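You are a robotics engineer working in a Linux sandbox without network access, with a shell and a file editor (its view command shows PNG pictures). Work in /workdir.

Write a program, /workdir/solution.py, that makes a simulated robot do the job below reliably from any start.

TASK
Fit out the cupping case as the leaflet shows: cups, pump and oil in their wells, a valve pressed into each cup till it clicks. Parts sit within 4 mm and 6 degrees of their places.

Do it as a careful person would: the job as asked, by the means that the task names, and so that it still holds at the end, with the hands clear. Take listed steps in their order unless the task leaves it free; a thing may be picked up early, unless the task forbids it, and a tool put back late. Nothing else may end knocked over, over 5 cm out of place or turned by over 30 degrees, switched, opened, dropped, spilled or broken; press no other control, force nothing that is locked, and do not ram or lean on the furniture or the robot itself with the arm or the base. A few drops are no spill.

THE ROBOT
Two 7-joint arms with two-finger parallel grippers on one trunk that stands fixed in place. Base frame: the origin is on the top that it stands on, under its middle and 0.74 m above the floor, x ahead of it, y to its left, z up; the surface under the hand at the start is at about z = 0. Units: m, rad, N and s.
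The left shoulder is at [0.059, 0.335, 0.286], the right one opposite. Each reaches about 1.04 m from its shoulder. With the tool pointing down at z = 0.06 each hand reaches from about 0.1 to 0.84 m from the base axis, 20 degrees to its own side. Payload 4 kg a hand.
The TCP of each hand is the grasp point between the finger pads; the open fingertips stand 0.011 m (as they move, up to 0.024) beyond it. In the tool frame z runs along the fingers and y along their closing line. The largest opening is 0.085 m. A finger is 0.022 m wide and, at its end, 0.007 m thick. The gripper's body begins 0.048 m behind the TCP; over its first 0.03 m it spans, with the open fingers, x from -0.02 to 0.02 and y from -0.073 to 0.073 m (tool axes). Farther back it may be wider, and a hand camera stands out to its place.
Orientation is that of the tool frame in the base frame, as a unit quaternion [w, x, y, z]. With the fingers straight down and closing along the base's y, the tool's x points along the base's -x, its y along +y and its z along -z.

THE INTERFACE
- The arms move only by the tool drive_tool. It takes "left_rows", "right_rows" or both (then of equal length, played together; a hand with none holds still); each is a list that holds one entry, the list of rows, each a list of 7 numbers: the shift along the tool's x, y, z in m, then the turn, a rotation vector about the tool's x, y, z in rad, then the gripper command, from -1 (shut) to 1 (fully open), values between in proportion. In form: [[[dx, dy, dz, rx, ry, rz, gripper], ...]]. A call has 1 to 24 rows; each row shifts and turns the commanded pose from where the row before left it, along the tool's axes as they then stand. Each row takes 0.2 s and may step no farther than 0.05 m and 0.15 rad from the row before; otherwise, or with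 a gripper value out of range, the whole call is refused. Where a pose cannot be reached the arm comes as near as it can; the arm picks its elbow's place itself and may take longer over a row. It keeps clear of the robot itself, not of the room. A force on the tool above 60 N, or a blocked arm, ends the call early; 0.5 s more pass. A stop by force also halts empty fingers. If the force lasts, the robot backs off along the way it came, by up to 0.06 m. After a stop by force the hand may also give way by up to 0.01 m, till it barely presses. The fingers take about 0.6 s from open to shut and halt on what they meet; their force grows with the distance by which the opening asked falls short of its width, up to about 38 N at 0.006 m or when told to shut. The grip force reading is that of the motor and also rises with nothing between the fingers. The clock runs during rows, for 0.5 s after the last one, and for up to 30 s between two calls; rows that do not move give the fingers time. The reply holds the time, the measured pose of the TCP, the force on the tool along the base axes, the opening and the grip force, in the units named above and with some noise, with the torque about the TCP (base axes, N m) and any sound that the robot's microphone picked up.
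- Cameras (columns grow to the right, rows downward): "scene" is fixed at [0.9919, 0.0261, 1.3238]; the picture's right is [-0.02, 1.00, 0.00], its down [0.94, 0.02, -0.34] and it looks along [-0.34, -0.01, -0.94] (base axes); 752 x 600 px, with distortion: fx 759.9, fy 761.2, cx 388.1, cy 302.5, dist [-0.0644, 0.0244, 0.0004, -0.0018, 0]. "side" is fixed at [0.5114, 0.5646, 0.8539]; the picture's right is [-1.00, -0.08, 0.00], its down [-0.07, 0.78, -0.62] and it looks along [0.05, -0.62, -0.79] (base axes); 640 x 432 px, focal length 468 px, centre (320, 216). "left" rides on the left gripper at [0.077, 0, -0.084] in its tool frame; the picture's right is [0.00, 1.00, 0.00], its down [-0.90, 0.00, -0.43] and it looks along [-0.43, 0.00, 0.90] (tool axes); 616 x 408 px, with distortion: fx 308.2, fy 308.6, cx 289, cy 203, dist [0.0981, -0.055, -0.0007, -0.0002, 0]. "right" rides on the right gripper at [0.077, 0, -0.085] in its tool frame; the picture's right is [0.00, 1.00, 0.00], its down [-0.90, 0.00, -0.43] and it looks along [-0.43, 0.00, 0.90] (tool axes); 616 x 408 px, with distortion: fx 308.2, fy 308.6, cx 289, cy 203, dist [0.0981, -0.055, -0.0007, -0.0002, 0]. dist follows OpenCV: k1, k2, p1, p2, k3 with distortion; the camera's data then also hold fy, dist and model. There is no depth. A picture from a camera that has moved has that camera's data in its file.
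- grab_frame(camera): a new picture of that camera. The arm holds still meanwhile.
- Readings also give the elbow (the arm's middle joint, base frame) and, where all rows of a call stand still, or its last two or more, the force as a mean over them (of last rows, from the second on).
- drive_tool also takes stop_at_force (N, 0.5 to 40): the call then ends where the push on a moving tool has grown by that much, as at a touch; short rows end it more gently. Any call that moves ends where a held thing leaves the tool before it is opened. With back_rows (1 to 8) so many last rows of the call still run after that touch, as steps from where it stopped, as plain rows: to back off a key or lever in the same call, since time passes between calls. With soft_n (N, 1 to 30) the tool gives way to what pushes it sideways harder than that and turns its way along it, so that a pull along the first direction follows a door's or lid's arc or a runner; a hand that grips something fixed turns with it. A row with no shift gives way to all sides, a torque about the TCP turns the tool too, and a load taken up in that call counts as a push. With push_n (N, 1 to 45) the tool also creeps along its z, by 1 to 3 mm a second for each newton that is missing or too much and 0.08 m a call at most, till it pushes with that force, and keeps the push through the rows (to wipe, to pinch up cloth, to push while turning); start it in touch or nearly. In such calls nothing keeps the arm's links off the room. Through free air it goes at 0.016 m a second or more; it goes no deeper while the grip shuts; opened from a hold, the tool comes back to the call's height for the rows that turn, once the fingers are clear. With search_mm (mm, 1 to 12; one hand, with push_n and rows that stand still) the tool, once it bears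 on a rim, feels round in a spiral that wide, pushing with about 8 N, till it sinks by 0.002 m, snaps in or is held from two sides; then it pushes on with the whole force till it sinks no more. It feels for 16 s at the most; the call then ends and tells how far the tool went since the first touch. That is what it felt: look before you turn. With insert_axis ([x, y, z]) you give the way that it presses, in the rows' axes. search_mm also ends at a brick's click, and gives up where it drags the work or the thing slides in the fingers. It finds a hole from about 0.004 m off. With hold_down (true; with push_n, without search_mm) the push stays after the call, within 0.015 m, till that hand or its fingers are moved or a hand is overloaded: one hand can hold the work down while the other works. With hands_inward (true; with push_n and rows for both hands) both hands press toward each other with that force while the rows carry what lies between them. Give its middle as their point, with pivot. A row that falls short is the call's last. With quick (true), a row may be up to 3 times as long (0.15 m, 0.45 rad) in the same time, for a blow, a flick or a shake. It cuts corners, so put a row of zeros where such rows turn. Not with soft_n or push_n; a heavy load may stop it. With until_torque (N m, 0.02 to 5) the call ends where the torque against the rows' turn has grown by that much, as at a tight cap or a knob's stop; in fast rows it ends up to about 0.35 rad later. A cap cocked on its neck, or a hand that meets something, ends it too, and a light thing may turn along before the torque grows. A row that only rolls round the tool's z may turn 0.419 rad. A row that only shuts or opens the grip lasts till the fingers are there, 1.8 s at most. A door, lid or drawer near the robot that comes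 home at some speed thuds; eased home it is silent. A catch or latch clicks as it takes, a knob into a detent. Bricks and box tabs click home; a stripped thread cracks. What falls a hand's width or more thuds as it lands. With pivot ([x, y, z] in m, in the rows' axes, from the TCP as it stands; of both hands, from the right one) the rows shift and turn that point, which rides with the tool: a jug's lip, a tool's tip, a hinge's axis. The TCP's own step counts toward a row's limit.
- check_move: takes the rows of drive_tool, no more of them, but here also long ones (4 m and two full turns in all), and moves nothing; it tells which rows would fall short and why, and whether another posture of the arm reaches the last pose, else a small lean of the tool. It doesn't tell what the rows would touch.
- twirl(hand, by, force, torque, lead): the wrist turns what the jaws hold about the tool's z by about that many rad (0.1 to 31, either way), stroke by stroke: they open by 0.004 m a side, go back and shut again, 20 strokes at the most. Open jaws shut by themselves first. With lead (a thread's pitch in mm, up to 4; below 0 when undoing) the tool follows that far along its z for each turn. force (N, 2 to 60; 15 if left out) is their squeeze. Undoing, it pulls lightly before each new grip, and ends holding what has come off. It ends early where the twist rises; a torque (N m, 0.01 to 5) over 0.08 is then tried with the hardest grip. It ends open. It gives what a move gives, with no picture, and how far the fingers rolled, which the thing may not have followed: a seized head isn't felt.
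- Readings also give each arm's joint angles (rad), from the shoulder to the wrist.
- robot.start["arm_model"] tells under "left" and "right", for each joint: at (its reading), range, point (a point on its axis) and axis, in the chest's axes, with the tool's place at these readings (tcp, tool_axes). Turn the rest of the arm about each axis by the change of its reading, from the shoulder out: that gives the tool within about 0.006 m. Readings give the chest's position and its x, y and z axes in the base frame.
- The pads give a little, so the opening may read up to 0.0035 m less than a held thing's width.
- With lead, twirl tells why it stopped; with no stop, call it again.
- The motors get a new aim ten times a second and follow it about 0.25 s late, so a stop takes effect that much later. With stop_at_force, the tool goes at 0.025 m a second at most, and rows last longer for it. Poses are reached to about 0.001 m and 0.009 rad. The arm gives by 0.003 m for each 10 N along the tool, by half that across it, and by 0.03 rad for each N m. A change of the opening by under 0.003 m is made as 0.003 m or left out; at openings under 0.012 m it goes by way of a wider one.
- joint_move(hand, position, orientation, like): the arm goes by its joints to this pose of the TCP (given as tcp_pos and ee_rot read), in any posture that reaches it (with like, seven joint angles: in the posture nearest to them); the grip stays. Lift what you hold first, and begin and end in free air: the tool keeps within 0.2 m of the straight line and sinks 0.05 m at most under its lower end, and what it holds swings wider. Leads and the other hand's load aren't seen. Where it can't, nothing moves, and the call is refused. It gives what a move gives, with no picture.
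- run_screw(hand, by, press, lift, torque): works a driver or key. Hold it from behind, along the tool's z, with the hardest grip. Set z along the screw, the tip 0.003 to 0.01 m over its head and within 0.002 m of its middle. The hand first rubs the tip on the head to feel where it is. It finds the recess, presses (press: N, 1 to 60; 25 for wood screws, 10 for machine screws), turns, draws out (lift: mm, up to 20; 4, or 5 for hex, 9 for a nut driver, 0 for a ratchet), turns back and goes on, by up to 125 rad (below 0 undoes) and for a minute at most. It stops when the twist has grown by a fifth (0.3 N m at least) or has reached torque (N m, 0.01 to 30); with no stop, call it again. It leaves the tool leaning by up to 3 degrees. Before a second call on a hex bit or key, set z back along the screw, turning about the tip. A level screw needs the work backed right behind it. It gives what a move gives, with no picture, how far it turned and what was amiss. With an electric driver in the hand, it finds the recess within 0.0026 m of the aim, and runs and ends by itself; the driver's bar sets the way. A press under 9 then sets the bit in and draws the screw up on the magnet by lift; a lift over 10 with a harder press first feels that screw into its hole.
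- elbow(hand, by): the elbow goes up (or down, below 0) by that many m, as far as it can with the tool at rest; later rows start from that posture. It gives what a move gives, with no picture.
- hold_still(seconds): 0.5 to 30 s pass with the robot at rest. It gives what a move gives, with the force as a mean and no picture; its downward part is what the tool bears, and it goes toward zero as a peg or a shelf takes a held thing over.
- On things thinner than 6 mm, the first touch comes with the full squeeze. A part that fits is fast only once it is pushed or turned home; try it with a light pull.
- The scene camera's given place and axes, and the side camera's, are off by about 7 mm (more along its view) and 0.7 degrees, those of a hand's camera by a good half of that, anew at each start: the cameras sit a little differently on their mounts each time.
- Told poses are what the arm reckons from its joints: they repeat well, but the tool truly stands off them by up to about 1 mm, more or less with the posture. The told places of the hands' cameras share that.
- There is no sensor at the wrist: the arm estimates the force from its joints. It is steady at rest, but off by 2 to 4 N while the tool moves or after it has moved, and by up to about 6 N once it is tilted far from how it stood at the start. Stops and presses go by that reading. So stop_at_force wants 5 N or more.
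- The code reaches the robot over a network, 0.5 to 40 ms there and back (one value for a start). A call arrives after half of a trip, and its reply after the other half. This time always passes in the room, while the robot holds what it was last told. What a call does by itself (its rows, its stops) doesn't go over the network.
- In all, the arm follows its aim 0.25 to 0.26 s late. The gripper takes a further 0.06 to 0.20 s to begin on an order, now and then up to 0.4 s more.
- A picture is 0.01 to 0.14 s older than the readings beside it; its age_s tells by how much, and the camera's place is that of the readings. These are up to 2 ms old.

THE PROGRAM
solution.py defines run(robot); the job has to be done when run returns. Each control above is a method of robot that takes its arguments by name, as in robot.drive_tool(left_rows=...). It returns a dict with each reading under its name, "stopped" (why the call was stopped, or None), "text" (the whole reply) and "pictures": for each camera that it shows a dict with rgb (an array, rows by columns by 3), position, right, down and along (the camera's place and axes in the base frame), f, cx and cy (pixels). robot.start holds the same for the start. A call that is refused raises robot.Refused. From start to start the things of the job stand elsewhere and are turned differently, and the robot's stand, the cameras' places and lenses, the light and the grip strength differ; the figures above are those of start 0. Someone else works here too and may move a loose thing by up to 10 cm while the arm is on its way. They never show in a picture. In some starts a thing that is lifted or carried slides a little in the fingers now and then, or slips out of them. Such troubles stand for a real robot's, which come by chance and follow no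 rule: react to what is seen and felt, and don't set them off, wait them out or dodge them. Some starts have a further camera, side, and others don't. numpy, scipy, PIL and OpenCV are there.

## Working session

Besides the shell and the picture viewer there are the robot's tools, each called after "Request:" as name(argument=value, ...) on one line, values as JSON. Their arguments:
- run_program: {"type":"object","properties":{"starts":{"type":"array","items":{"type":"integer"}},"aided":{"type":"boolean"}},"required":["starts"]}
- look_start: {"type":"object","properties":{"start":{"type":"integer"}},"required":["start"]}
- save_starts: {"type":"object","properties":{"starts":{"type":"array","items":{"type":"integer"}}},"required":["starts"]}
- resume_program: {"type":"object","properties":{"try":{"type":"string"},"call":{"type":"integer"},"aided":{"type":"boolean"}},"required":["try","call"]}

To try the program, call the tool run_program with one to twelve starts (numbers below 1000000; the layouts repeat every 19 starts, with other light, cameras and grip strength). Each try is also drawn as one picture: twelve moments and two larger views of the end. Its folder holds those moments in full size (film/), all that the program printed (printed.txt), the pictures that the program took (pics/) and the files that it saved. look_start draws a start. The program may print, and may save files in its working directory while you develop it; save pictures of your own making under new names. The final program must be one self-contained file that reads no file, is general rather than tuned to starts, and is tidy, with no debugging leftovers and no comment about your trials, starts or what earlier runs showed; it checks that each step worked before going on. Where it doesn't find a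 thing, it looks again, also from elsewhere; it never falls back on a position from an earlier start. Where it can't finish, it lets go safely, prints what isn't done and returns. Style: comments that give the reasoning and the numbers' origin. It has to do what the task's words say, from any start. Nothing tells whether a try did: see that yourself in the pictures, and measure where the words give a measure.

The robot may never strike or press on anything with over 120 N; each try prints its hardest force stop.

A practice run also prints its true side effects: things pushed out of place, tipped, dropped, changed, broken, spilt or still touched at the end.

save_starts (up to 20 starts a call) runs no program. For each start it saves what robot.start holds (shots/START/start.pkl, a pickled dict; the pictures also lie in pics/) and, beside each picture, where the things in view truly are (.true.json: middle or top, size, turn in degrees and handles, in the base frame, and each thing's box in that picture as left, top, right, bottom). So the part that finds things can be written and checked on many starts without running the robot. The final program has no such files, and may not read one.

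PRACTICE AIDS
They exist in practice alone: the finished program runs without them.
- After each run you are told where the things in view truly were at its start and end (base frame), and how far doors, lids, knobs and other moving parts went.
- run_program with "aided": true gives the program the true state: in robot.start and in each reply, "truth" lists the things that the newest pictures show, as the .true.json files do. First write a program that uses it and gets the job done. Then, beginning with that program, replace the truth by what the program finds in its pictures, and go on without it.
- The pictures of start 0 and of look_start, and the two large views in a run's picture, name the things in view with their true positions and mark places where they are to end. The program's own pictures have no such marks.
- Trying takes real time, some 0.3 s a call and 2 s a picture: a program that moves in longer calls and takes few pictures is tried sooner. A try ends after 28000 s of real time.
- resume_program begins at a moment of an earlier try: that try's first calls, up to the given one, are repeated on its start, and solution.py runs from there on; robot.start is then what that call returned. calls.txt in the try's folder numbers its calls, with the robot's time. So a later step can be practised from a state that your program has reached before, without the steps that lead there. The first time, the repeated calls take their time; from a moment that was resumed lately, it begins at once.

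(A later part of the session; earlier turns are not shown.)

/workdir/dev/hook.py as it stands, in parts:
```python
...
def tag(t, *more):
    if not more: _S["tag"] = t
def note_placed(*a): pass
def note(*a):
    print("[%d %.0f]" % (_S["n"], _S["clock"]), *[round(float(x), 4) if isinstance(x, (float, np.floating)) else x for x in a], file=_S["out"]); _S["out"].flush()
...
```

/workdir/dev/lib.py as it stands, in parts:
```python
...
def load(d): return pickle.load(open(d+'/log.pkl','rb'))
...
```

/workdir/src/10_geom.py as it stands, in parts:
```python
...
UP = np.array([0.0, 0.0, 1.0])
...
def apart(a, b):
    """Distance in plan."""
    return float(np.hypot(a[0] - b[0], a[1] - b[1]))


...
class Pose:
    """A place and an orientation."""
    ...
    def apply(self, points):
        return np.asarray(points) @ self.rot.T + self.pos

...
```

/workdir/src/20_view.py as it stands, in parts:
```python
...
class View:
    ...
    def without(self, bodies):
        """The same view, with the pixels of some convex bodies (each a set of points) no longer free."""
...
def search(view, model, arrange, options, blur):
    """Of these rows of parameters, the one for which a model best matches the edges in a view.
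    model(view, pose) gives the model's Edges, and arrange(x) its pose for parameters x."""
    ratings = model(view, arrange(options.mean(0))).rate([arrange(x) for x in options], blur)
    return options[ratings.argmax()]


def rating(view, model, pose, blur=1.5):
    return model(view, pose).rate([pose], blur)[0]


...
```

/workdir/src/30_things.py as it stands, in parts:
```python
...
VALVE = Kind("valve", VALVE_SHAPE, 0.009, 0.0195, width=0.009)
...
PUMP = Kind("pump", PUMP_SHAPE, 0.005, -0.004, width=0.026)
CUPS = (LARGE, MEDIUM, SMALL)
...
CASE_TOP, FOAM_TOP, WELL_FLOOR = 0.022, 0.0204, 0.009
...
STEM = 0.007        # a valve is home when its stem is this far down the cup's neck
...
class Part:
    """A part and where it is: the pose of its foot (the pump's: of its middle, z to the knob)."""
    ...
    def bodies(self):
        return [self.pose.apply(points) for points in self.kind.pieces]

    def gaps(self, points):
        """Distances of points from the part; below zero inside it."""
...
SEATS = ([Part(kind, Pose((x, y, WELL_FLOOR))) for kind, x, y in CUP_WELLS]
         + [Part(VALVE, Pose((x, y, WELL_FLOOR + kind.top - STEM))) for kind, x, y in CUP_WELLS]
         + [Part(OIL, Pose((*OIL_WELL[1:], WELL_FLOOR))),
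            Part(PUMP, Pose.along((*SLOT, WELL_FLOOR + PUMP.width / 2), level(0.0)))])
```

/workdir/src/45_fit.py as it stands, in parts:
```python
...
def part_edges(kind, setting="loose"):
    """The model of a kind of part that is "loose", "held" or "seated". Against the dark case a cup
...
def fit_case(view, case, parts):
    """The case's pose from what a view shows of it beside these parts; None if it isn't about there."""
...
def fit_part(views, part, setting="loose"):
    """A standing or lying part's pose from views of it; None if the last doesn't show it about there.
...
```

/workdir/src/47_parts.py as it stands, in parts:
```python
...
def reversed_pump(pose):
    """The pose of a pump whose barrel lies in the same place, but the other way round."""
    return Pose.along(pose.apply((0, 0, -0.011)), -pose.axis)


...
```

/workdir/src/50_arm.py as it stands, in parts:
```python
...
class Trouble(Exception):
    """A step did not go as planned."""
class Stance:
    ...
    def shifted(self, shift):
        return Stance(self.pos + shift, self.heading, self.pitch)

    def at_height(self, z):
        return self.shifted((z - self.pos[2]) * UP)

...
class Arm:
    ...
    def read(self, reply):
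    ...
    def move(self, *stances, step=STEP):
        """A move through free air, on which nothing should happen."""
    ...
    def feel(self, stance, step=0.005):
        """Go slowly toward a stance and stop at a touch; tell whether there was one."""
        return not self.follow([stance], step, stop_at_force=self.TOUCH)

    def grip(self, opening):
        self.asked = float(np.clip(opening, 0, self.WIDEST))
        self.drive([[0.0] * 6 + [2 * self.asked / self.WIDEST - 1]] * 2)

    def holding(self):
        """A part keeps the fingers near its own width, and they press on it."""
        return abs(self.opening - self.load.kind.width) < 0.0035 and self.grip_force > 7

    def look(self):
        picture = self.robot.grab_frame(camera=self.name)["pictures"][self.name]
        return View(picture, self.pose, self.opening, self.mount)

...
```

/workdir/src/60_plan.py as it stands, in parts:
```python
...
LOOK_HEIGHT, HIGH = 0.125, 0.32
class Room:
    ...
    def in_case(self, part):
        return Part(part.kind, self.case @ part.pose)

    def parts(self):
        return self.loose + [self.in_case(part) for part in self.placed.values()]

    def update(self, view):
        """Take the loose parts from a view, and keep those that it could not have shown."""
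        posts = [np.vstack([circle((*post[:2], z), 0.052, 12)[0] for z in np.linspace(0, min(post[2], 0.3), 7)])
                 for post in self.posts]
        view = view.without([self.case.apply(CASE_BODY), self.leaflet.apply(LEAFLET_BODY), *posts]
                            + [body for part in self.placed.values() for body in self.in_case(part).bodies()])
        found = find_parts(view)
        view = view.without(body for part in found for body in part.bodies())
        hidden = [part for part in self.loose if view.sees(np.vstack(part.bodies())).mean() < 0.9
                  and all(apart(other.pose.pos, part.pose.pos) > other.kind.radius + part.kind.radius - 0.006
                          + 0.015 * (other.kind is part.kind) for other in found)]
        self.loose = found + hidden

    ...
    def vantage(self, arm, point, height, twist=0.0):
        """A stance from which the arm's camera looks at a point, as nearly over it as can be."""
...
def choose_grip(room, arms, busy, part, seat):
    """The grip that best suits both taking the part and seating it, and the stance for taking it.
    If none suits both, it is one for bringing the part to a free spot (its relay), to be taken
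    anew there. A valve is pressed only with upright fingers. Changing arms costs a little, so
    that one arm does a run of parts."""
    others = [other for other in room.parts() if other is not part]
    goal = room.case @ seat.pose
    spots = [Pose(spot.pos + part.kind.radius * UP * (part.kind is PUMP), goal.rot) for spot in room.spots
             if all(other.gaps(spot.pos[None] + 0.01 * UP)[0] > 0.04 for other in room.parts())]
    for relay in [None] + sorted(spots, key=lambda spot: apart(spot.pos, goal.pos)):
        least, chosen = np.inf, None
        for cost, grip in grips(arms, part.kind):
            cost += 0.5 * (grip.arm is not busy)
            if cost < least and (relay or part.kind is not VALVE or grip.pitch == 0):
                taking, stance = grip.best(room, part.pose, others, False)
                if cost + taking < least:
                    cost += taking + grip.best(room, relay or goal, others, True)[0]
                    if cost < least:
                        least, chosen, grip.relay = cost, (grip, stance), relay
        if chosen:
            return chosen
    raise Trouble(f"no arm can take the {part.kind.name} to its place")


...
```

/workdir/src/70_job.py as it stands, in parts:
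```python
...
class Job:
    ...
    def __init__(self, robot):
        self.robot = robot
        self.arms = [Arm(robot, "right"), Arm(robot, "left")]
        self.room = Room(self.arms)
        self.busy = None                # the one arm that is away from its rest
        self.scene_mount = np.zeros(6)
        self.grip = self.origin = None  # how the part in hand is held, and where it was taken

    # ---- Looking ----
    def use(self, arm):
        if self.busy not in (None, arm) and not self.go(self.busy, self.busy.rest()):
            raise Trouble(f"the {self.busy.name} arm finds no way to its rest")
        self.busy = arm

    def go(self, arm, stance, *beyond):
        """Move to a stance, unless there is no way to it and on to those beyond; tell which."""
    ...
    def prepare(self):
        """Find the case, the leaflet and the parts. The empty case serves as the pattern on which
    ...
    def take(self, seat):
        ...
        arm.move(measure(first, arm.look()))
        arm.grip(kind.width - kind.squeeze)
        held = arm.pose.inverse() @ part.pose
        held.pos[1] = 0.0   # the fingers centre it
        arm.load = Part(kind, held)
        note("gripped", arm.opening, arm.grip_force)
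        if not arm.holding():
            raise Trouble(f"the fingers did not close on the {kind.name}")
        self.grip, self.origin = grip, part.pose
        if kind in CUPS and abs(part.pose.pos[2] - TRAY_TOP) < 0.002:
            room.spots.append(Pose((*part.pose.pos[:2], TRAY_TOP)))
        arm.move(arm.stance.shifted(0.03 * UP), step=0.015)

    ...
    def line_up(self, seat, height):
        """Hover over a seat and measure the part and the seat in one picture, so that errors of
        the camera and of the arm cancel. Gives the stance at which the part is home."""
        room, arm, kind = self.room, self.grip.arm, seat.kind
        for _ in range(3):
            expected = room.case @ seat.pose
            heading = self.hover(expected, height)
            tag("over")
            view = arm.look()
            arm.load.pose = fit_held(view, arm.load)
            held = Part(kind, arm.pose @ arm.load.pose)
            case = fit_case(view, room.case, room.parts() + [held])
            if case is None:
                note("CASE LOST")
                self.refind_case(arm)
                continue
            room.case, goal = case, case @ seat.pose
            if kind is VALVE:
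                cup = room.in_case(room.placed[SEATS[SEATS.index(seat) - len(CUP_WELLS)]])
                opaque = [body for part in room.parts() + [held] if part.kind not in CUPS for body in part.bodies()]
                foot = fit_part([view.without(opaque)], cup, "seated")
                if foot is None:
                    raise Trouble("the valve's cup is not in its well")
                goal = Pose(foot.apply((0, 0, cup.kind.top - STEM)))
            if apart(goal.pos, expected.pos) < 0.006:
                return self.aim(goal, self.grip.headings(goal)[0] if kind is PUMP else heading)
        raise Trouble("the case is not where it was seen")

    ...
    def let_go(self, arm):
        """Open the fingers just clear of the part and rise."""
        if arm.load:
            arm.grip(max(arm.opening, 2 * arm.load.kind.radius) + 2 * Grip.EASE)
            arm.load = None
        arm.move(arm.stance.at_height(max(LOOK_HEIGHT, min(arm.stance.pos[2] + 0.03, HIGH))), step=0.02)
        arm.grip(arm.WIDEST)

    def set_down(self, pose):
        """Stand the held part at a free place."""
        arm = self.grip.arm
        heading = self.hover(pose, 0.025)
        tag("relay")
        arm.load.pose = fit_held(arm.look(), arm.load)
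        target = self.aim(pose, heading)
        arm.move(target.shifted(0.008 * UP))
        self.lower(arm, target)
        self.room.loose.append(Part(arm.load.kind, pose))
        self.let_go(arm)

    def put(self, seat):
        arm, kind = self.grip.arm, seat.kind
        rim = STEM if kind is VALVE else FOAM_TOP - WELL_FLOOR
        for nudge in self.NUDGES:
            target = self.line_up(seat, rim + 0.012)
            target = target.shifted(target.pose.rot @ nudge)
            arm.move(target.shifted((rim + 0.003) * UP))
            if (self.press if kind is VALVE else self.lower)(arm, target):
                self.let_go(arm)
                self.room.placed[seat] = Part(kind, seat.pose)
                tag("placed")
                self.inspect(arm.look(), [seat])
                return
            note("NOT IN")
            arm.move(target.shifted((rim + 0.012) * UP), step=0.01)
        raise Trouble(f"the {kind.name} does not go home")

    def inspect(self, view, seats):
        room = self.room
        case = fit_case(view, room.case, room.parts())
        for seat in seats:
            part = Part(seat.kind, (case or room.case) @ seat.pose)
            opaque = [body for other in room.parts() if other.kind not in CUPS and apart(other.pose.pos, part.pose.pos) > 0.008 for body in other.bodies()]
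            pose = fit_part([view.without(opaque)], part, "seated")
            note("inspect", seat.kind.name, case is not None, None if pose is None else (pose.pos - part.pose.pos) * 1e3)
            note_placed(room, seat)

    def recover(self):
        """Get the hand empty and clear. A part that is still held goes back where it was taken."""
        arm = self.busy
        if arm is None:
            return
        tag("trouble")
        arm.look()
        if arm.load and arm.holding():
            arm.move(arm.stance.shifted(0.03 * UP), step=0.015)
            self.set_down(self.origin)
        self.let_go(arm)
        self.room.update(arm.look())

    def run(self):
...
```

```bash
cd /workdir && cat src/45_fit* src/47_parts*; cat dev/build.py dev/hook.py dev/watch.py dev/sum.py dev/resume.py dev/xp.py
```

```text
# ----------------------------------------------------------------------------------------------
# Measuring the case and the parts by their edges
# ----------------------------------------------------------------------------------------------

def well_edges(view, pose):
    """A well's far wall is a dark band between the foam and the floor; at its near rim the grey
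    foam meets the blue floor."""
    rims = [circle((x, y, FOAM_TOP), kind.radius + PLAY, 48) for kind, x, y in CUP_WELLS + [OIL_WELL]]
    rims.append(rectangle((*SLOT, FOAM_TOP), SLOT_HALF, 0.003, 0.004))
    camera, deep = pose.local(view.pos), (FOAM_TOP - WELL_FLOOR) * UP
    runs = []
    for points, directions, middle in rims:
        out = np.cross(directions, UP)
        out *= np.sign(((points - middle) * out).sum(1))[:, None]
        rays = points - camera
        wall = (rays * out).sum(1) * deep[2] * view.focal[0] / (rays * rays).sum(1)  # its width in pixels
        far, near = wall > 3, wall < -1
        runs += [(points[far], directions[far], middle, -8 * LIGHT),
                 (points[far] - deep, directions[far], middle - deep, 8 * LIGHT),
                 (points[near], directions[near], middle, 10 * BLUE)]
    return runs


def case_edges(view, pose):
    """The wells, and the blue rim where it stands against what lies beyond."""
    points, directions, middle = rectangle((0, 0, 0.0208), CASE_HALF, 0.003, 0.012)
    beyond = ((points - pose.local(view.pos)) * points * (1 - np.abs(directions)))[:, :2].sum(1) > 0
    return Edges(view, pose, well_edges(view, pose) + [(points[beyond], directions[beyond], middle, 6 * BLUE)])


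def part_edges(kind, setting="loose"):
    """The model of a kind of part that is "loose", "held" or "seated". Against the dark case a cup
    is lighter rather than bluer, the face of its neck shows, and the foam hides what is below it.
    Behind the top of a held cup there may be anything."""
    def model(view, pose):
        runs = outline(view, pose, kind)
        if setting != "loose" and kind in CUPS:
            runs = [(*run, np.where((run[0][:, 2:] > 0.02) & (setting == "held"), ANY, 12 * LIGHT))
                    for run in (runs[0][:3], circle(kind.top * UP, NECK, 48))]
            runs.append((*circle(kind.top * UP, BORE, 32), -12 * LIGHT))
        if setting == "seated":
            runs = [(points[shown], directions[shown], inner, np.broadcast_to(colour, points.shape)[shown])
                    for points, directions, inner, colour in runs for shown in [pose.apply(points)[:, 2] > FOAM_TOP]]
        return Edges(view, pose, runs)
    return model


def shifting(pose):
    """Poses near this one, for parameters that are a shift in x, y, z and a turn in plan."""
    return lambda x: Pose(pose.pos + x[:3], turn(x[3] * UP) @ pose.rot)


def shifts(reach, step, yaws=(0.0,)):
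    """Parameters for shifting() that cover a square in plan."""
    along = np.arange(-round(reach / step), round(reach / step) + 1) * step
    return grid(along, along, [0.0], yaws)


def pixel_size(view, pos):
    return np.linalg.norm(pos - view.pos) / view.focal[0]


def calibrate(views, case):
    """How a hand's camera sits on its mount, and where the case is, from views of the empty case."""
    def arrange(x):
        for view in views:
            view.remount(x[:6])
        return shifting(case)((*x[6:8], 0.0, x[8]))

    x, hits, share = refine(views, case_edges, arrange, [0.004] * 3 + [0.008] * 3 + [0.01, 0.01, 0.03],
                            (12, 9, 6, 4, 3, 2, 2))
    note("calibrated", hits, share, x[:6] * 1e3)
    return x[:6], arrange(x), share


def fit_case(view, case, parts):
    """The case's pose from what a view shows of it beside these parts; None if it isn't about there."""
    view, arrange = view.without(body for part in parts for body in part.bodies()), shifting(case)
    x = search(view, case_edges, arrange, shifts(0.005, 0.001), 2)
    x, hits, share = refine([view], case_edges, arrange, (0.003, 0.003, 0.0002, 0.01), (4, 2, 2), x)
    note("case", x * 1e3, hits, share)
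    return arrange(x) if hits > 25 and share > 0.55 else None


def fit_part(views, part, setting="loose"):
    """A standing or lying part's pose from views of it; None if the last doesn't show it about there.
    Two views from different distances tell its height as well."""
    model, arrange = part_edges(part.kind, setting), shifting(part.pose)
    x = search(views[-1], model, arrange, shifts(0.004, 0.001), 2)
    height = 0.002 if len(views) > 1 and part.kind is not VALVE else 0.0003
    x, hits, share = refine(views, model, arrange, (0.003, 0.003, height, 0.03), (4, 2, 2), x)
    sure = rating(views[-1], model, arrange(x))
    note("part", x * 1e3, hits, share, sure)
    # A part that is there rates 0.4 or more, a cup seen past a held valve 0.33 or more.
    return arrange(x) if sure > (0.32 if setting == "loose" else 0.24) else None


def fit_held(view, load):
    """The pose of the part in the fingers, in the tool's frame, given the one at which it was
    gripped. Flat pads leave it free only to slide along them and to swivel between them."""
    pads = np.array([0.0, 0.0, finger_tip(view.opening) - 0.006])
    model = part_edges(load.kind, "held")

    def arrange(x):
        rot = turn((0.0, x[3], x[4]))
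        return view.tool @ Pose(pads + x[:3] + rot @ (load.pose.pos - pads), rot @ load.pose.rot)

    still = refine([view], model, arrange, (0.0007, 0.001, 0.0003, 0.008, 0.01), (4, 2, 2))
    sink = 0.003 if load.kind is VALVE else 0.015   # any further, and a valve's knob is out of the pads
    x = search(view, model, arrange, grid(np.linspace(-0.006, 0.006, 9), [still[0][1]], np.linspace(-0.2, 1, 13) * sink,
                                          np.linspace(-0.3, 0.3, 17), [0.0]), 3)
    slid = refine([view], model, arrange, (0.003, 0.001, sink / 3, 0.15, 0.01), (4, 3, 2, 2), x)
    note("held", still[0] * 1e3, still[1:], slid[0] * 1e3, slid[1:])
    # One view tells depth poorly, so a slide is believed only if it fits clearly better.
    clearly = slid[1] > 1.15 * still[1] + 3 and slid[2] > still[2] + 0.1
    return view.tool.inverse() @ arrange(slid[0] if clearly else still[0])
# ----------------------------------------------------------------------------------------------
# Finding the loose parts
# ----------------------------------------------------------------------------------------------

# For each family of parts: the colour measure in which its plainest piece stands out, by how much
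# at least (half of the usual), where on the axis that piece is, and about its radius.
MARKS = (((PUMP,), GREEN, 0.12, 0.0, 0.016), ((VALVE,), YELLOW, 0.35, 0.017, 0.007),
         ((OIL,), -LIGHT, 0.2, 0.068, 0.010), (CUPS, CYAN, 0.06, 0.026, 0.02))


def spots(view, colour, least, height, radius):
    """Points at some height over the table where a colour measure stands out from three quarters
    of a ring round them, the clearest first."""
    step = 0.0025
    xs, ys = np.arange(0.0, 0.95, step), np.arange(-0.75, 0.75, step)
    points = grid(xs, ys, [height]).reshape(len(xs), len(ys), 3)
    pixels = view.project(points)
    free = view.free_at(pixels).astype(np.float32)
    plan, weight = (cv2.GaussianBlur(image, (0, 0), radius / 2 / step)
                    for image in (view.sample(view.smooth(1) @ colour, pixels) * free, free))
    plan = np.where(weight > 0.5, plan / (weight + 1e-6), -9)
    peaks = np.argwhere((plan > -9) & (plan == cv2.dilate(plan, np.ones((2 * int(radius / step) + 1,) * 2))))
    ring = np.round(circle(np.zeros(3), 2 * radius / step, 12)[0][:, :2]).astype(int)
    around = np.sort(plan[tuple(np.clip(peaks[:, None] + ring, 0, np.array(plan.shape) - 1).T)], 0)
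    seen = (around > -9).sum(0)
    contrast = (plan[tuple(peaks.T)] - around[-1 - seen // 4, np.arange(len(peaks))]) * (seen > 5)
    return [points[tuple(peaks[k])] for k in np.argsort(-contrast)[:16] if contrast[k] > least]


def match(view, kind, poses, reach):
    """The rating and the pose of a part that best explains a view within reach of some poses."""
    model, size = part_edges(kind), pixel_size(view, poses[0].pos)
    step = max(reach / 6, size)
    blur = max(2, round(1.2 * step / size))
    poses = [shifting(pose)(search(view, model, shifting(pose), shifts(reach, step), blur)) for pose in poses]

    def settle(pose):
        pose = shifting(pose)(refine([view], model, shifting(pose), (0.004, 0.004, 0.0002, 0.1), (blur + 2, 3, 2))[0])
        return rating(view, model, pose), pose

    results = [settle(pose) for pose in sorted(poses, key=lambda pose: -rating(view, model, pose, blur))[:3]]
    if kind is PUMP:
        results.append(settle(reversed_pump(max(results, key=lambda result: result[0])[1])))
        tag("pump", [(result[0], result[1]) for result in results])
    return max(results, key=lambda result: result[0])


def reversed_pump(pose):
    """The pose of a pump whose barrel lies in the same place, but the other way round."""
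    return Pose.along(pose.apply((0, 0, -0.011)), -pose.axis)


def find_parts(view):
    """The parts in a view. Real ones rate 0.4 to 0.7; a tray's corner can pass for half a cup."""
    found = []
    for kinds, colour, least, along, radius in MARKS:
        floor = RACK_TOP if kinds == (VALVE,) else TRAY_TOP
        for spot in spots(view, colour, least, floor + (along or PUMP.width / 2), radius):
            if any(part.gaps(spot[None])[0] < 0.003 for _, part in found):
                continue
            if kinds == (PUMP,):
                poses, reach = [Pose.along(spot, level(yaw)) for yaw in np.arange(0, 2 * np.pi, np.pi / 10)], 0.036
            else:
                poses, reach = [Pose(spot - along * UP)], radius * 0.5 + 0.006
            options = [(*match(view, kind, poses, reach), kind) for kind in kinds]
            sure, pose, kind = max(options, key=lambda option: option[0])
            tag("cand", kind.name, sure, pose, [o[0] for o in options])
            if sure > (0.36 if kind in (OIL, PUMP) else 0.45):
                found.append((sure, Part(kind, pose)))
    return [part for _, part in found]
import sys,glob,re
mode=sys.argv[1]
src="\n\n".join(open(f).read().rstrip()+"\n" for f in sorted(glob.glob('/workdir/src/*.py')))
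if mode=='final':
    src="".join(l for l in src.splitlines(True) if not re.match(r'\s*(note|note_placed|tag)\(',l))
else:
    src+=open('/workdir/dev/hook.py').read()
    for f in sys.argv[2:]: src+=open(f'/workdir/dev/{f}.py').read()
compile(src,'solution.py','exec')
open('/workdir/solution.py','w').write(src);print(len(src.splitlines()),'lines')

# ---- dev hook ----
import pickle, sys, time, traceback
_LOG, _CALLS, _S = [], [], dict(tag="", job=None, truth=None, clock=0.0, n=0, seen={})
np.set_printoptions(suppress=True, precision=3, linewidth=200, floatmode="maxprec")
def _vinfo(arm):
    try:
        near = lambda key: min([t for t in _S["truth"] if key in t["name"]], key=lambda t: apart(t["centre"], arm.pose.pos))
        v, u = near("cup valve"), near("vacuum")
        return "v%d/%d c%d" % (v["centre"][2] * 1e3, v["tilt"], u["tilt"])
    except Exception: return ""
def tag(t, *more):
    if not more: _S["tag"] = t
def note_placed(*a): pass
def note(*a):
    print("[%d %.0f]" % (_S["n"], _S["clock"]), *[round(float(x), 4) if isinstance(x, (float, np.floating)) else x for x in a], file=_S["out"]); _S["out"].flush()
class _Spy:
    def __init__(self, robot): self._r = robot; self.start = robot.start; self.Refused = robot.Refused
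    def __getattr__(self, name):
        def call(**k):
            r = getattr(self._r, name)(**k)
            _S["n"] += 1; _S["clock"] = r.get("clock", _S["clock"]); _S["truth"] = r.get("truth", _S["truth"]); _S.get("watch", len)(r)
            ex = {a: b for a, b in r.items() if not a.startswith(("left_", "right_", "chest")) and a not in ("text", "stopped", "clock", "truth", "pictures", "taken") and "joints allow" not in a}
            if ex and name != "check_move" and not all("changed by as much" in str(b) or a == "heard" and b == "snap" for a, b in ex.items()): note("   reply", ex)
            if name != "grab_frame":
                _CALLS.append(dict(n=_S["n"], name=name, k=k, r={a: b for a, b in r.items() if a not in ("text", "pictures")}))
            else:
                job = _S["job"]; cam = k["camera"]; arm = {a.name: a for a in job.arms}.get(cam); room = job.room
                pr = lambda p: (p.kind.name, p.pose.pos.copy(), p.pose.rot.copy())
                _LOG.append(dict(n=_S["n"], tag=_S["tag"], cam=cam, pic={a: b for a, b in r["pictures"][cam].items() if a != "rgb"}, truth=r.get("truth"),
                                 p=arm and arm.pose.pos.copy(), R=arm and arm.pose.rot.copy(), w=arm and arm.opening, mount=arm and arm.mount.copy(),
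                                 load=arm and arm.load and pr(arm.load), placed={SEATS.index(s): pr(p) for s, p in room.placed.items()},
                                 loose=[pr(p) for p in room.loose], case=room.case and (room.case.pos, room.case.rot), leaflet=room.leaflet and (room.leaflet.pos, room.leaflet.rot)))
            return r
        return call
_init = Job.__init__
def _init2(self, robot): _S["job"] = self; _init(self, robot)
Job.__init__ = _init2
_vinit = View.__init__
def _vinit2(self, *a, **k): _vinit(self, *a, **k); self.truth = _S["truth"]
View.__init__ = _vinit2
_run = run
def run(robot):
    _S["out"] = open("out.txt", "w"); t0 = time.time()
    try: _run(_Spy(robot))
    except Exception:
        traceback.print_exc(file=_S["out"]); print("CRASH")
    note("END real %.0f s, cpu %.0f s" % (time.time() - t0, time.process_time()))
    pickle.dump(_LOG, open("log.pkl", "wb")); pickle.dump(_CALLS, open("calls.pkl", "wb"))

# ---- truth watcher (prints only; nothing flows back) ----
_KN = {'large': LARGE, 'medium': MEDIUM, 'small': SMALL, 'cup valve': VALVE, 'oil': OIL, 'pump': PUMP}
def _tpart(t):
    for k, K in _KN.items():
        if k in t['name']:
            p = Part(K, Pose.along(t['centre'], level(np.radians(t['yaw']))) if K is PUMP else Pose([*t['centre'][:2], t['centre'][2] - K.top / 2])); p.t = t
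            return p
def _tparts(): return [p for p in map(_tpart, _S["truth"] or []) if p]
def _tcase():
    for t in _S["truth"] or []:
        if 'case' in t['name']: return Pose.flat(*t['centre'][:2], np.radians(t['yaw']))
def _near(kind, pos):
    c = [p for p in _tparts() if p.kind is kind]
    return min(c, key=lambda p: np.linalg.norm(p.pose.pos - pos)) if c else None
def note_placed(room, seat):
    case = _tcase()
    if case is None: return
    goal = case @ seat.pose; p = _near(seat.kind, goal.pos)
    if p is None: note("placed: no truth"); return
    d = (p.pose.pos - goal.pos) * 1e3
    note("placed", "BAD" if np.abs(d).max() > 2.6 else "", d, "tilt", p.t['tilt'], p.t['yaw'], "case err", (room.case.pos - case.pos)[:2] * 1e3)
_upd = Room.update
def _upd2(self, view):
    _upd(self, view)
    if not _S["truth"]: return
    note("loose", "".join(p.kind.name[0] for p in self.loose))
    for p in self.loose:
        if view.sees(np.vstack(p.bodies())).mean() > 0.9:
            q = _near(p.kind, p.pose.pos)
            if q is None or apart(q.pose.pos, p.pose.pos) > 0.012 or q.pose.axis @ p.pose.axis < 0.98: note("   PHANTOM", p.kind.name, p.pose.pos)
    for q in _tparts():
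        if case_gaps(self.case, q.pose.pos[None] * (1, 1, 0))[0] > 0 and not any(apart(q.pose.pos, p.pose.pos) < 0.015 for p in self.loose): note("   UNKNOWN", q.kind.name, q.t['centre'], q.t['tilt'])
Room.update = _upd2
_fh = fit_held
def fit_held(view, load):
    r = _fh(view, load); p = _near(load.kind, (view.tool @ r).pos)
    if p:
        d = (view.tool.local(p.pose.pos) - r.pos) * 1e3
        note("held err", "OFF" if np.abs(d).max() > 2.5 else "", d, "tilt", p.t['tilt'], "est %.0f" % np.degrees(np.arcsin((view.tool @ r).axis[2]) if load.kind is PUMP else np.arccos(min(1, (view.tool @ r).axis[2]))))
    return r
_K = dict(known=[], held=None)
def _watch(r):
    T = r.get("truth"); job = _S["job"]
    if not T or not job: return
    tools = [np.array(r.get(a.name + "_tcp_pos", a.pose.pos)) for a in job.arms]
    arm = job.busy; mine = None
    if arm and arm.load and arm.name + "_ee_rot" in r:
        w, x, y, z = r[arm.name + "_ee_rot"]; tool = Pose(r[arm.name + "_tcp_pos"], Rotation.from_quat((x, y, z, w)).as_matrix())
        p = _near(arm.load.kind, (tool @ arm.load.pose).pos)
        if p:
            mine = p.t; now = tool.local(p.t['centre']); h = _K["held"]
            if h and h[0] is arm.load and r[arm.name + "_grasp_force"] + 99 * (arm.asked < p.kind.width) > 7 and (np.abs(now - h[1]).max() > 0.0025 or abs(p.t['tilt'] - h[2]) > 3): note("   SLIDE", p.kind.name, (now - h[1]) * 1e3, "tilt", h[2], p.t['tilt'], p.t['centre'], "open", r[arm.name + "_opening"])
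            _K["held"] = (arm.load, now, p.t['tilt'])
    for t in T:
        same = [k for k in _K["known"] if k['name'] == t['name']]
        k = min(same, key=lambda k: np.linalg.norm(np.array(k['centre']) - t['centre'])) if same else None
        if k is not None and np.linalg.norm(np.array(k['centre']) - t['centre']) < 0.003 and abs(k['tilt'] - t['tilt']) < 8: continue
        if t is not mine and k is not None and _S["n"] > 14 and min(np.linalg.norm(p - t['centre']) for p in tools) > 0.045 * (1 + (t['tilt'] < 8 and _S["tag"] == "over")):
            note("   CHANGE", t['name'], t['centre'], t['yaw'], "tilt", t['tilt'], "nearest was", k['centre'])
        _K["known"].append(t)
_S["watch"] = _watch
import sys,glob,re
for d in sorted(glob.glob('/workdir/runs/'+sys.argv[1]+'*')):
    T=open(d+'/out.txt').read().splitlines()
    tilts=[re.search(r'tilt (\d+)',l).group(1) for l in T if 'placed' in l and 'tilt' in l]
    print(d.split('/')[-1],T[-1],'tilts',' '.join(tilts))
    for l in T:
        if re.search(r'[A-Z]{3,}|reply|Trace|Error|no truth',l) and 'END' not in l: print('   ',l[:210])

# ---- resume from an earlier try: RES = (folder, call, first seat) ----
_KINDS = {k.name: k for k in (*CUPS, VALVE, OIL, PUMP)}
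def _restore(job):
    L = pickle.load(open('/workdir/runs/%s/log.pkl' % RES[0], 'rb')); e = [e for e in L if e['n'] <= RES[1]][-1]
    mk = lambda t: Part(_KINDS[t[0]], Pose(t[1], t[2])); room = job.room
    room.case, room.leaflet = Pose(*e['case']), Pose(*e['leaflet'])
    room.loose = [mk(t) for t in e['loose']]; room.placed = {SEATS[i]: mk(t) for i, t in e['placed'].items()}
    for arm in job.arms:
        arm.mount = [x for x in L if x['cam'] == arm.name and x['n'] <= RES[1] + 60][-1]['mount'] if arm.name == e['cam'] else [x for x in L if x['cam'] == arm.name][-1]['mount']
        arm.asked = arm.opening if arm.opening < 0.084 else arm.WIDEST
        if apart(arm.pose.pos, arm.rest().pos) > 0.02: job.busy = arm
    _S['n'] = RES[1]
_ainit = Arm.__init__
def _ainit2(self, robot, name):
    if name + '_tcp_pos' not in robot.start or 'arm_model' not in robot.start:
        C = [c for c in pickle.load(open('/workdir/runs/%s/calls.pkl' % RES[0], 'rb')) if c['n'] <= RES[1]]
        s0 = pickle.load(open('/workdir/shots/0/start.pkl', 'rb'))
        robot.start = {'arm_model': s0['arm_model'], 'chest position': s0['chest position'], **C[-1]['r'], **robot.start}
    _ainit(self, robot, name)
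Arm.__init__ = _ainit2
Job.prepare = _restore
RES = ('017_start107', 228, 10)
def _rows(arm, stances):
    way, last = [], arm.stance
    poses = [arm.pose] + [s.pose for s in stances]
    return [[*map(float, s.pos), *map(float, Rotation.from_matrix(s.rot).as_rotvec()), -0.3] for s in (a.inverse() @ b for a, b in zip(poses, poses[1:]))]
def _jrun(self):
    self.prepare(); R, L = self.arms
    R.move(R.stance.at_height(0.16)); R.move(Stance((0.33, 0.2, 0.14), R.azimuth(np.array((0.33, 0.2, 0)))))
    first = True
    for az, reach, z in ((0.55, 0.40, 0.38), (1.2, 0.45, 0.38), (1.57, 0.55, 0.35), (1.57, 0.35, 0.40), (0.9, 0.6, 0.33)):
        a0 = L.azimuth(L.pose.pos); r0 = apart(L.pose.pos, L.shoulder)
        L.follow([Stance(L.shoulder + r * level(a), a).at_height(z) for a, r in np.linspace((a0, r0), (az, reach), 6)])
        note("LEFT", az, reach, L.pose.pos, np.round(L.joints, 2), L.elbow)
        for v in ((0.197, 0.323), (0.166, 0.29), (0.185, 0.316)):
            out = []
            for twist in (-1.6, -0.8, 0, 0.8, 1.6):
                p = np.array((*v, 0.125)); h = R.azimuth(p) + twist
                r = self.robot.check_move(right_rows=[_rows(R, [Stance(R.stance.pos, h), Stance(p, h), Stance(p, h).at_height(0.048)])])
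                if first: note({k: v for k, v in r.items() if k not in ("pictures", "truth")}); first = False
                import re
                out.append(re.findall(r"row (\d)[^;]*?(other arm|stretched|itself|limit)[^;]*; short by ([\d.]+)", r["text"]) or r["text"][:30])
            note("  ", v, out)
Job.run = _jrun
```

```bash
cd /workdir && ls runs | tr '\n' ' '; echo; grep -h -B1 "inspect" runs/01[6-9]*/out.txt | python3 -c "
import sys,re,collections
L=[l for l in sys.stdin if l.strip()!='--']
D=collections.defaultdict(list)
import numpy as np
for a,b in zip(L[::2],L[1::2]):
    m=re.search(r'inspect (.*?) (True|False) (.*)',b)
    v=m.group(3).strip()
    D[m.group(1)].append((m.group(2), 99 if v=='None' else np.abs(np.array(v.strip('[]').split(),float)[:2]).max(), float(a.split()[-1])))
for k,v in D.items(): print(k,len(v),'nocase',sum(x[0]=='False' for x in v),'err max',sorted(round(x[1],1) for x in v)[-4:],'sure min',sorted(x[2] for x in v)[:4])
"
```

```text
003_start3 004_start0 005_start2 006_start0 006_start2 006_start9 007_start2 008_start2 009_start0 010_start0 011_start0 012_start0 013_start0 014_start1 014_start10 014_start2 014_start5 015_start101 015_start102 016_start101 016_start102 017_start103 017_start104 017_start106 017_start107 017_start108 017_start109 018_start107 019_start103 019_start104 019_start107 019_start110 
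large cup 21 nocase 0 err max [np.float64(1.0), np.float64(1.1), np.float64(1.2), np.float64(1.3)] sure min [0.3894, 0.3985, 0.4134, 0.4266]
medium cup 22 nocase 0 err max [np.float64(1.1), np.float64(1.1), np.float64(1.2), np.float64(1.5)] sure min [0.4841, 0.5147, 0.515, 0.5201]
small cup 22 nocase 0 err max [np.float64(1.3), np.float64(1.3), np.float64(1.4), np.float64(1.5)] sure min [0.5224, 0.5365, 0.5397, 0.5538]
valve 55 nocase 0 err max [np.float64(1.4), np.float64(1.4), np.float64(1.4), np.float64(1.5)] sure min [0.7017, 0.7053, 0.7128, 0.7144]
oil 7 nocase 0 err max [np.float64(0.5), np.float64(0.5), np.float64(0.5), np.float64(0.8)] sure min [0.4992, 0.5088, 0.5363, 0.5368]
pump 7 nocase 0 err max [np.float64(1.5), np.float64(1.6), np.float64(1.7), np.float64(1.9)] sure min [0.6664, 0.6699, 0.6719, 0.6811]
```

```bash
cd /workdir && python3 - <<'EOF'
import re
p='src/70_job.py'; s=open(p).read()
s=s.replace('''        self.grip = self.origin = None  # how the part in hand is held, and where it was taken
''','''        self.grip = None                # how the part in hand is held
        self.origin = None              # the pose at which it was taken
        self.gripped = None             # that Part in the tool's frame, as the fingers closed on it
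''')
s=s.replace('''        self.grip, self.origin = grip, part.pose
''','''        self.grip, self.origin, self.gripped = grip, part.pose, Part(kind, held)
''')
s=s.replace("arm.load.pose = fit_held(view, arm.load)","arm.load.pose = fit_held(view, self.gripped)")
s=s.replace("arm.load.pose = fit_held(arm.look(), arm.load)","arm.load.pose = fit_held(arm.look(), self.gripped)")
i=s.index("    def put(self, seat):")
s=s[:i]+'''    def put(self, seat):
        arm, kind = self.grip.arm, seat.kind
        rim = STEM if kind is VALVE else FOAM_TOP - WELL_FLOOR
        for nudge in self.NUDGES:
            target = self.line_up(seat, rim + 0.012)
            target = target.shifted(target.pose.rot @ nudge)
            arm.move(target.shifted((rim + 0.003) * UP))
            if (self.press if kind is VALVE else self.lower)(arm, target):
                self.let_go(arm)
                self.room.placed[seat] = Part(kind, seat.pose)
                tag("placed")
                return self.inspect([seat], arm.look())
            note("NOT IN")
            arm.move(target.shifted((rim + 0.012) * UP), step=0.01)
        raise Trouble(f"the {kind.name} does not go home")

    # ---- Checking and recovering ----

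    def inspect(self, seats, *views):
        """Count these seats as empty again, unless one of several views shows the part in place."""
        room = self.room

        def more_views():
            for height, twist in ((0.2, 0.0), (0.16, 1.2), (0.16, -1.2)):
                point = room.case.apply(np.mean([seat.pose.pos for seat in seats], 0))
                arm = min(self.arms, key=lambda arm: apart(arm.shoulder, point) - 0.2 * (arm is self.busy))
                stance = room.vantage(arm, point, height, twist)
                if stance and self.go(arm, stance):
                    tag("audit")
                    yield arm.look()

        for view in itertools.chain(views, more_views()):
            room.case = fit_case(view, room.case, room.parts()) or room.case
            note_placed(room, seats[0])
            seats = [seat for seat in seats if not in_place(view, room.in_case(seat), room.parts())]
            if not seats:
                return
            note("DOUBT", [SEATS.index(seat) for seat in seats])
        for seat in seats:
            del room.placed[seat]

    def put_back(self):
        """Stand the held part where it was taken or on a free spot; failing that, right below."""
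        arm = self.grip.arm
        for pose in [self.origin] + self.room.free_spots(self.origin, self.grip.kind):
            try:
                arm.move(arm.stance.at_height(max(arm.stance.pos[2], min(arm.stance.pos[2] + 0.03, LOOK_HEIGHT))), step=0.015)
                return self.set_down(pose)
            except Trouble as trouble:
                note("PUT BACK FAILED", trouble)
                if not (arm.load and arm.holding()):
                    return
        arm.feel(arm.stance.at_height(0.02))

    def recover(self):
        """Get the hand empty and clear, and see how things stand now."""
        arm = self.busy
        if arm is None:
            return
        tag("trouble")
        if arm.load and arm.holding():
            self.put_back()
        self.let_go(arm)
        self.room.update(arm.look())

    def fill(self, seat):
        for _ in range(6):
            try:
                note("==", SEATS.index(seat), seat.kind.name)
                self.take(seat)
                if self.grip.relay:
                    note("RELAY")
                    self.set_down(self.grip.relay)
                else:
                    self.put(seat)
                if seat in self.room.placed:
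                    return
            except Trouble as trouble:
                note("TROUBLE", trouble)
                print(f"{str(trouble).capitalize()}; trying again.")
                self.recover()
        raise Trouble(f"a {seat.kind.name} could not be brought to its place")

    def run(self):
        self.prepare()
        for _ in range(3):
            for seat in SEATS:
                if seat not in self.room.placed:
                    self.fill(seat)
            self.inspect(SEATS)
            if len(self.room.placed) == len(SEATS):
                return

    def withdraw(self):
        """Leave the hands open and away from everything."""
        if self.busy and self.busy.stance.pos[2] < LOOK_HEIGHT:
            self.let_go(self.busy)
        self.use(None)


def run(robot):
    job = Job(robot)
    for step in (job.run, job.withdraw):
        try:
            step()
        except (Trouble, robot.Refused) as trouble:
            print(f"Stopped: {trouble}.")
    missing = [seat.kind.name for seat in SEATS if seat not in job.room.placed]
    print("Not in place: " + ", ".join(missing) if missing else "The case is fitted out.")
'''
open(p,'w').write(s)

p='src/45_fit.py'; s=open(p).read()
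s=s.replace('''def fit_held(view, load):''','''def in_place(view, part, parts):
    """Whether a view shows a part in the case within 3 mm of its pose, and the pump the right way
    round. Of the other parts, only the cups can be seen through."""
    view = view.without(body for other in parts for body in other.bodies()
                        if other.kind not in CUPS and not (other.kind is part.kind and apart(other.pose.pos, part.pose.pos) < 0.008))
    pose, model = fit_part([view], part, "seated"), part_edges(part.kind, "seated")
    note("inspect", part.kind.name, None if pose is None else (pose.pos - part.pose.pos) * 1e3)
    if pose is None or apart(pose.pos, part.pose.pos) > 0.003:
        return False
    return part.kind is not PUMP or rating(view, model, pose) > rating(view, model, reversed_pump(pose))


def fit_held(view, load):''')
open(p,'w').write(s)

p='src/60_plan.py'; s=open(p).read()
s=s.replace('''    def update(self, view):''','''    def free_spots(self, near, kind):
        """Poses at which a part can be left for a while, turned like a pose and the nearest to it first."""
        spots = [Pose(spot.pos + kind.radius * UP * (kind is PUMP), near.rot) for spot in self.spots
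                 if all(other.gaps(spot.pos[None] + 0.01 * UP)[0] > 0.04 for other in self.parts())]
        return sorted(spots, key=lambda spot: apart(spot.pos, near.pos))

    def update(self, view):''')
s=s.replace('''    spots = [Pose(spot.pos + part.kind.radius * UP * (part.kind is PUMP), goal.rot) for spot in room.spots
             if all(other.gaps(spot.pos[None] + 0.01 * UP)[0] > 0.04 for other in room.parts())]
    for relay in [None] + sorted(spots, key=lambda spot: apart(spot.pos, goal.pos)):
''','''    for relay in [None] + room.free_spots(goal, part.kind):
''')
open(p,'w').write(s)
EOF
python3 dev/build.py dev watch
```

```text
1654 lines
```

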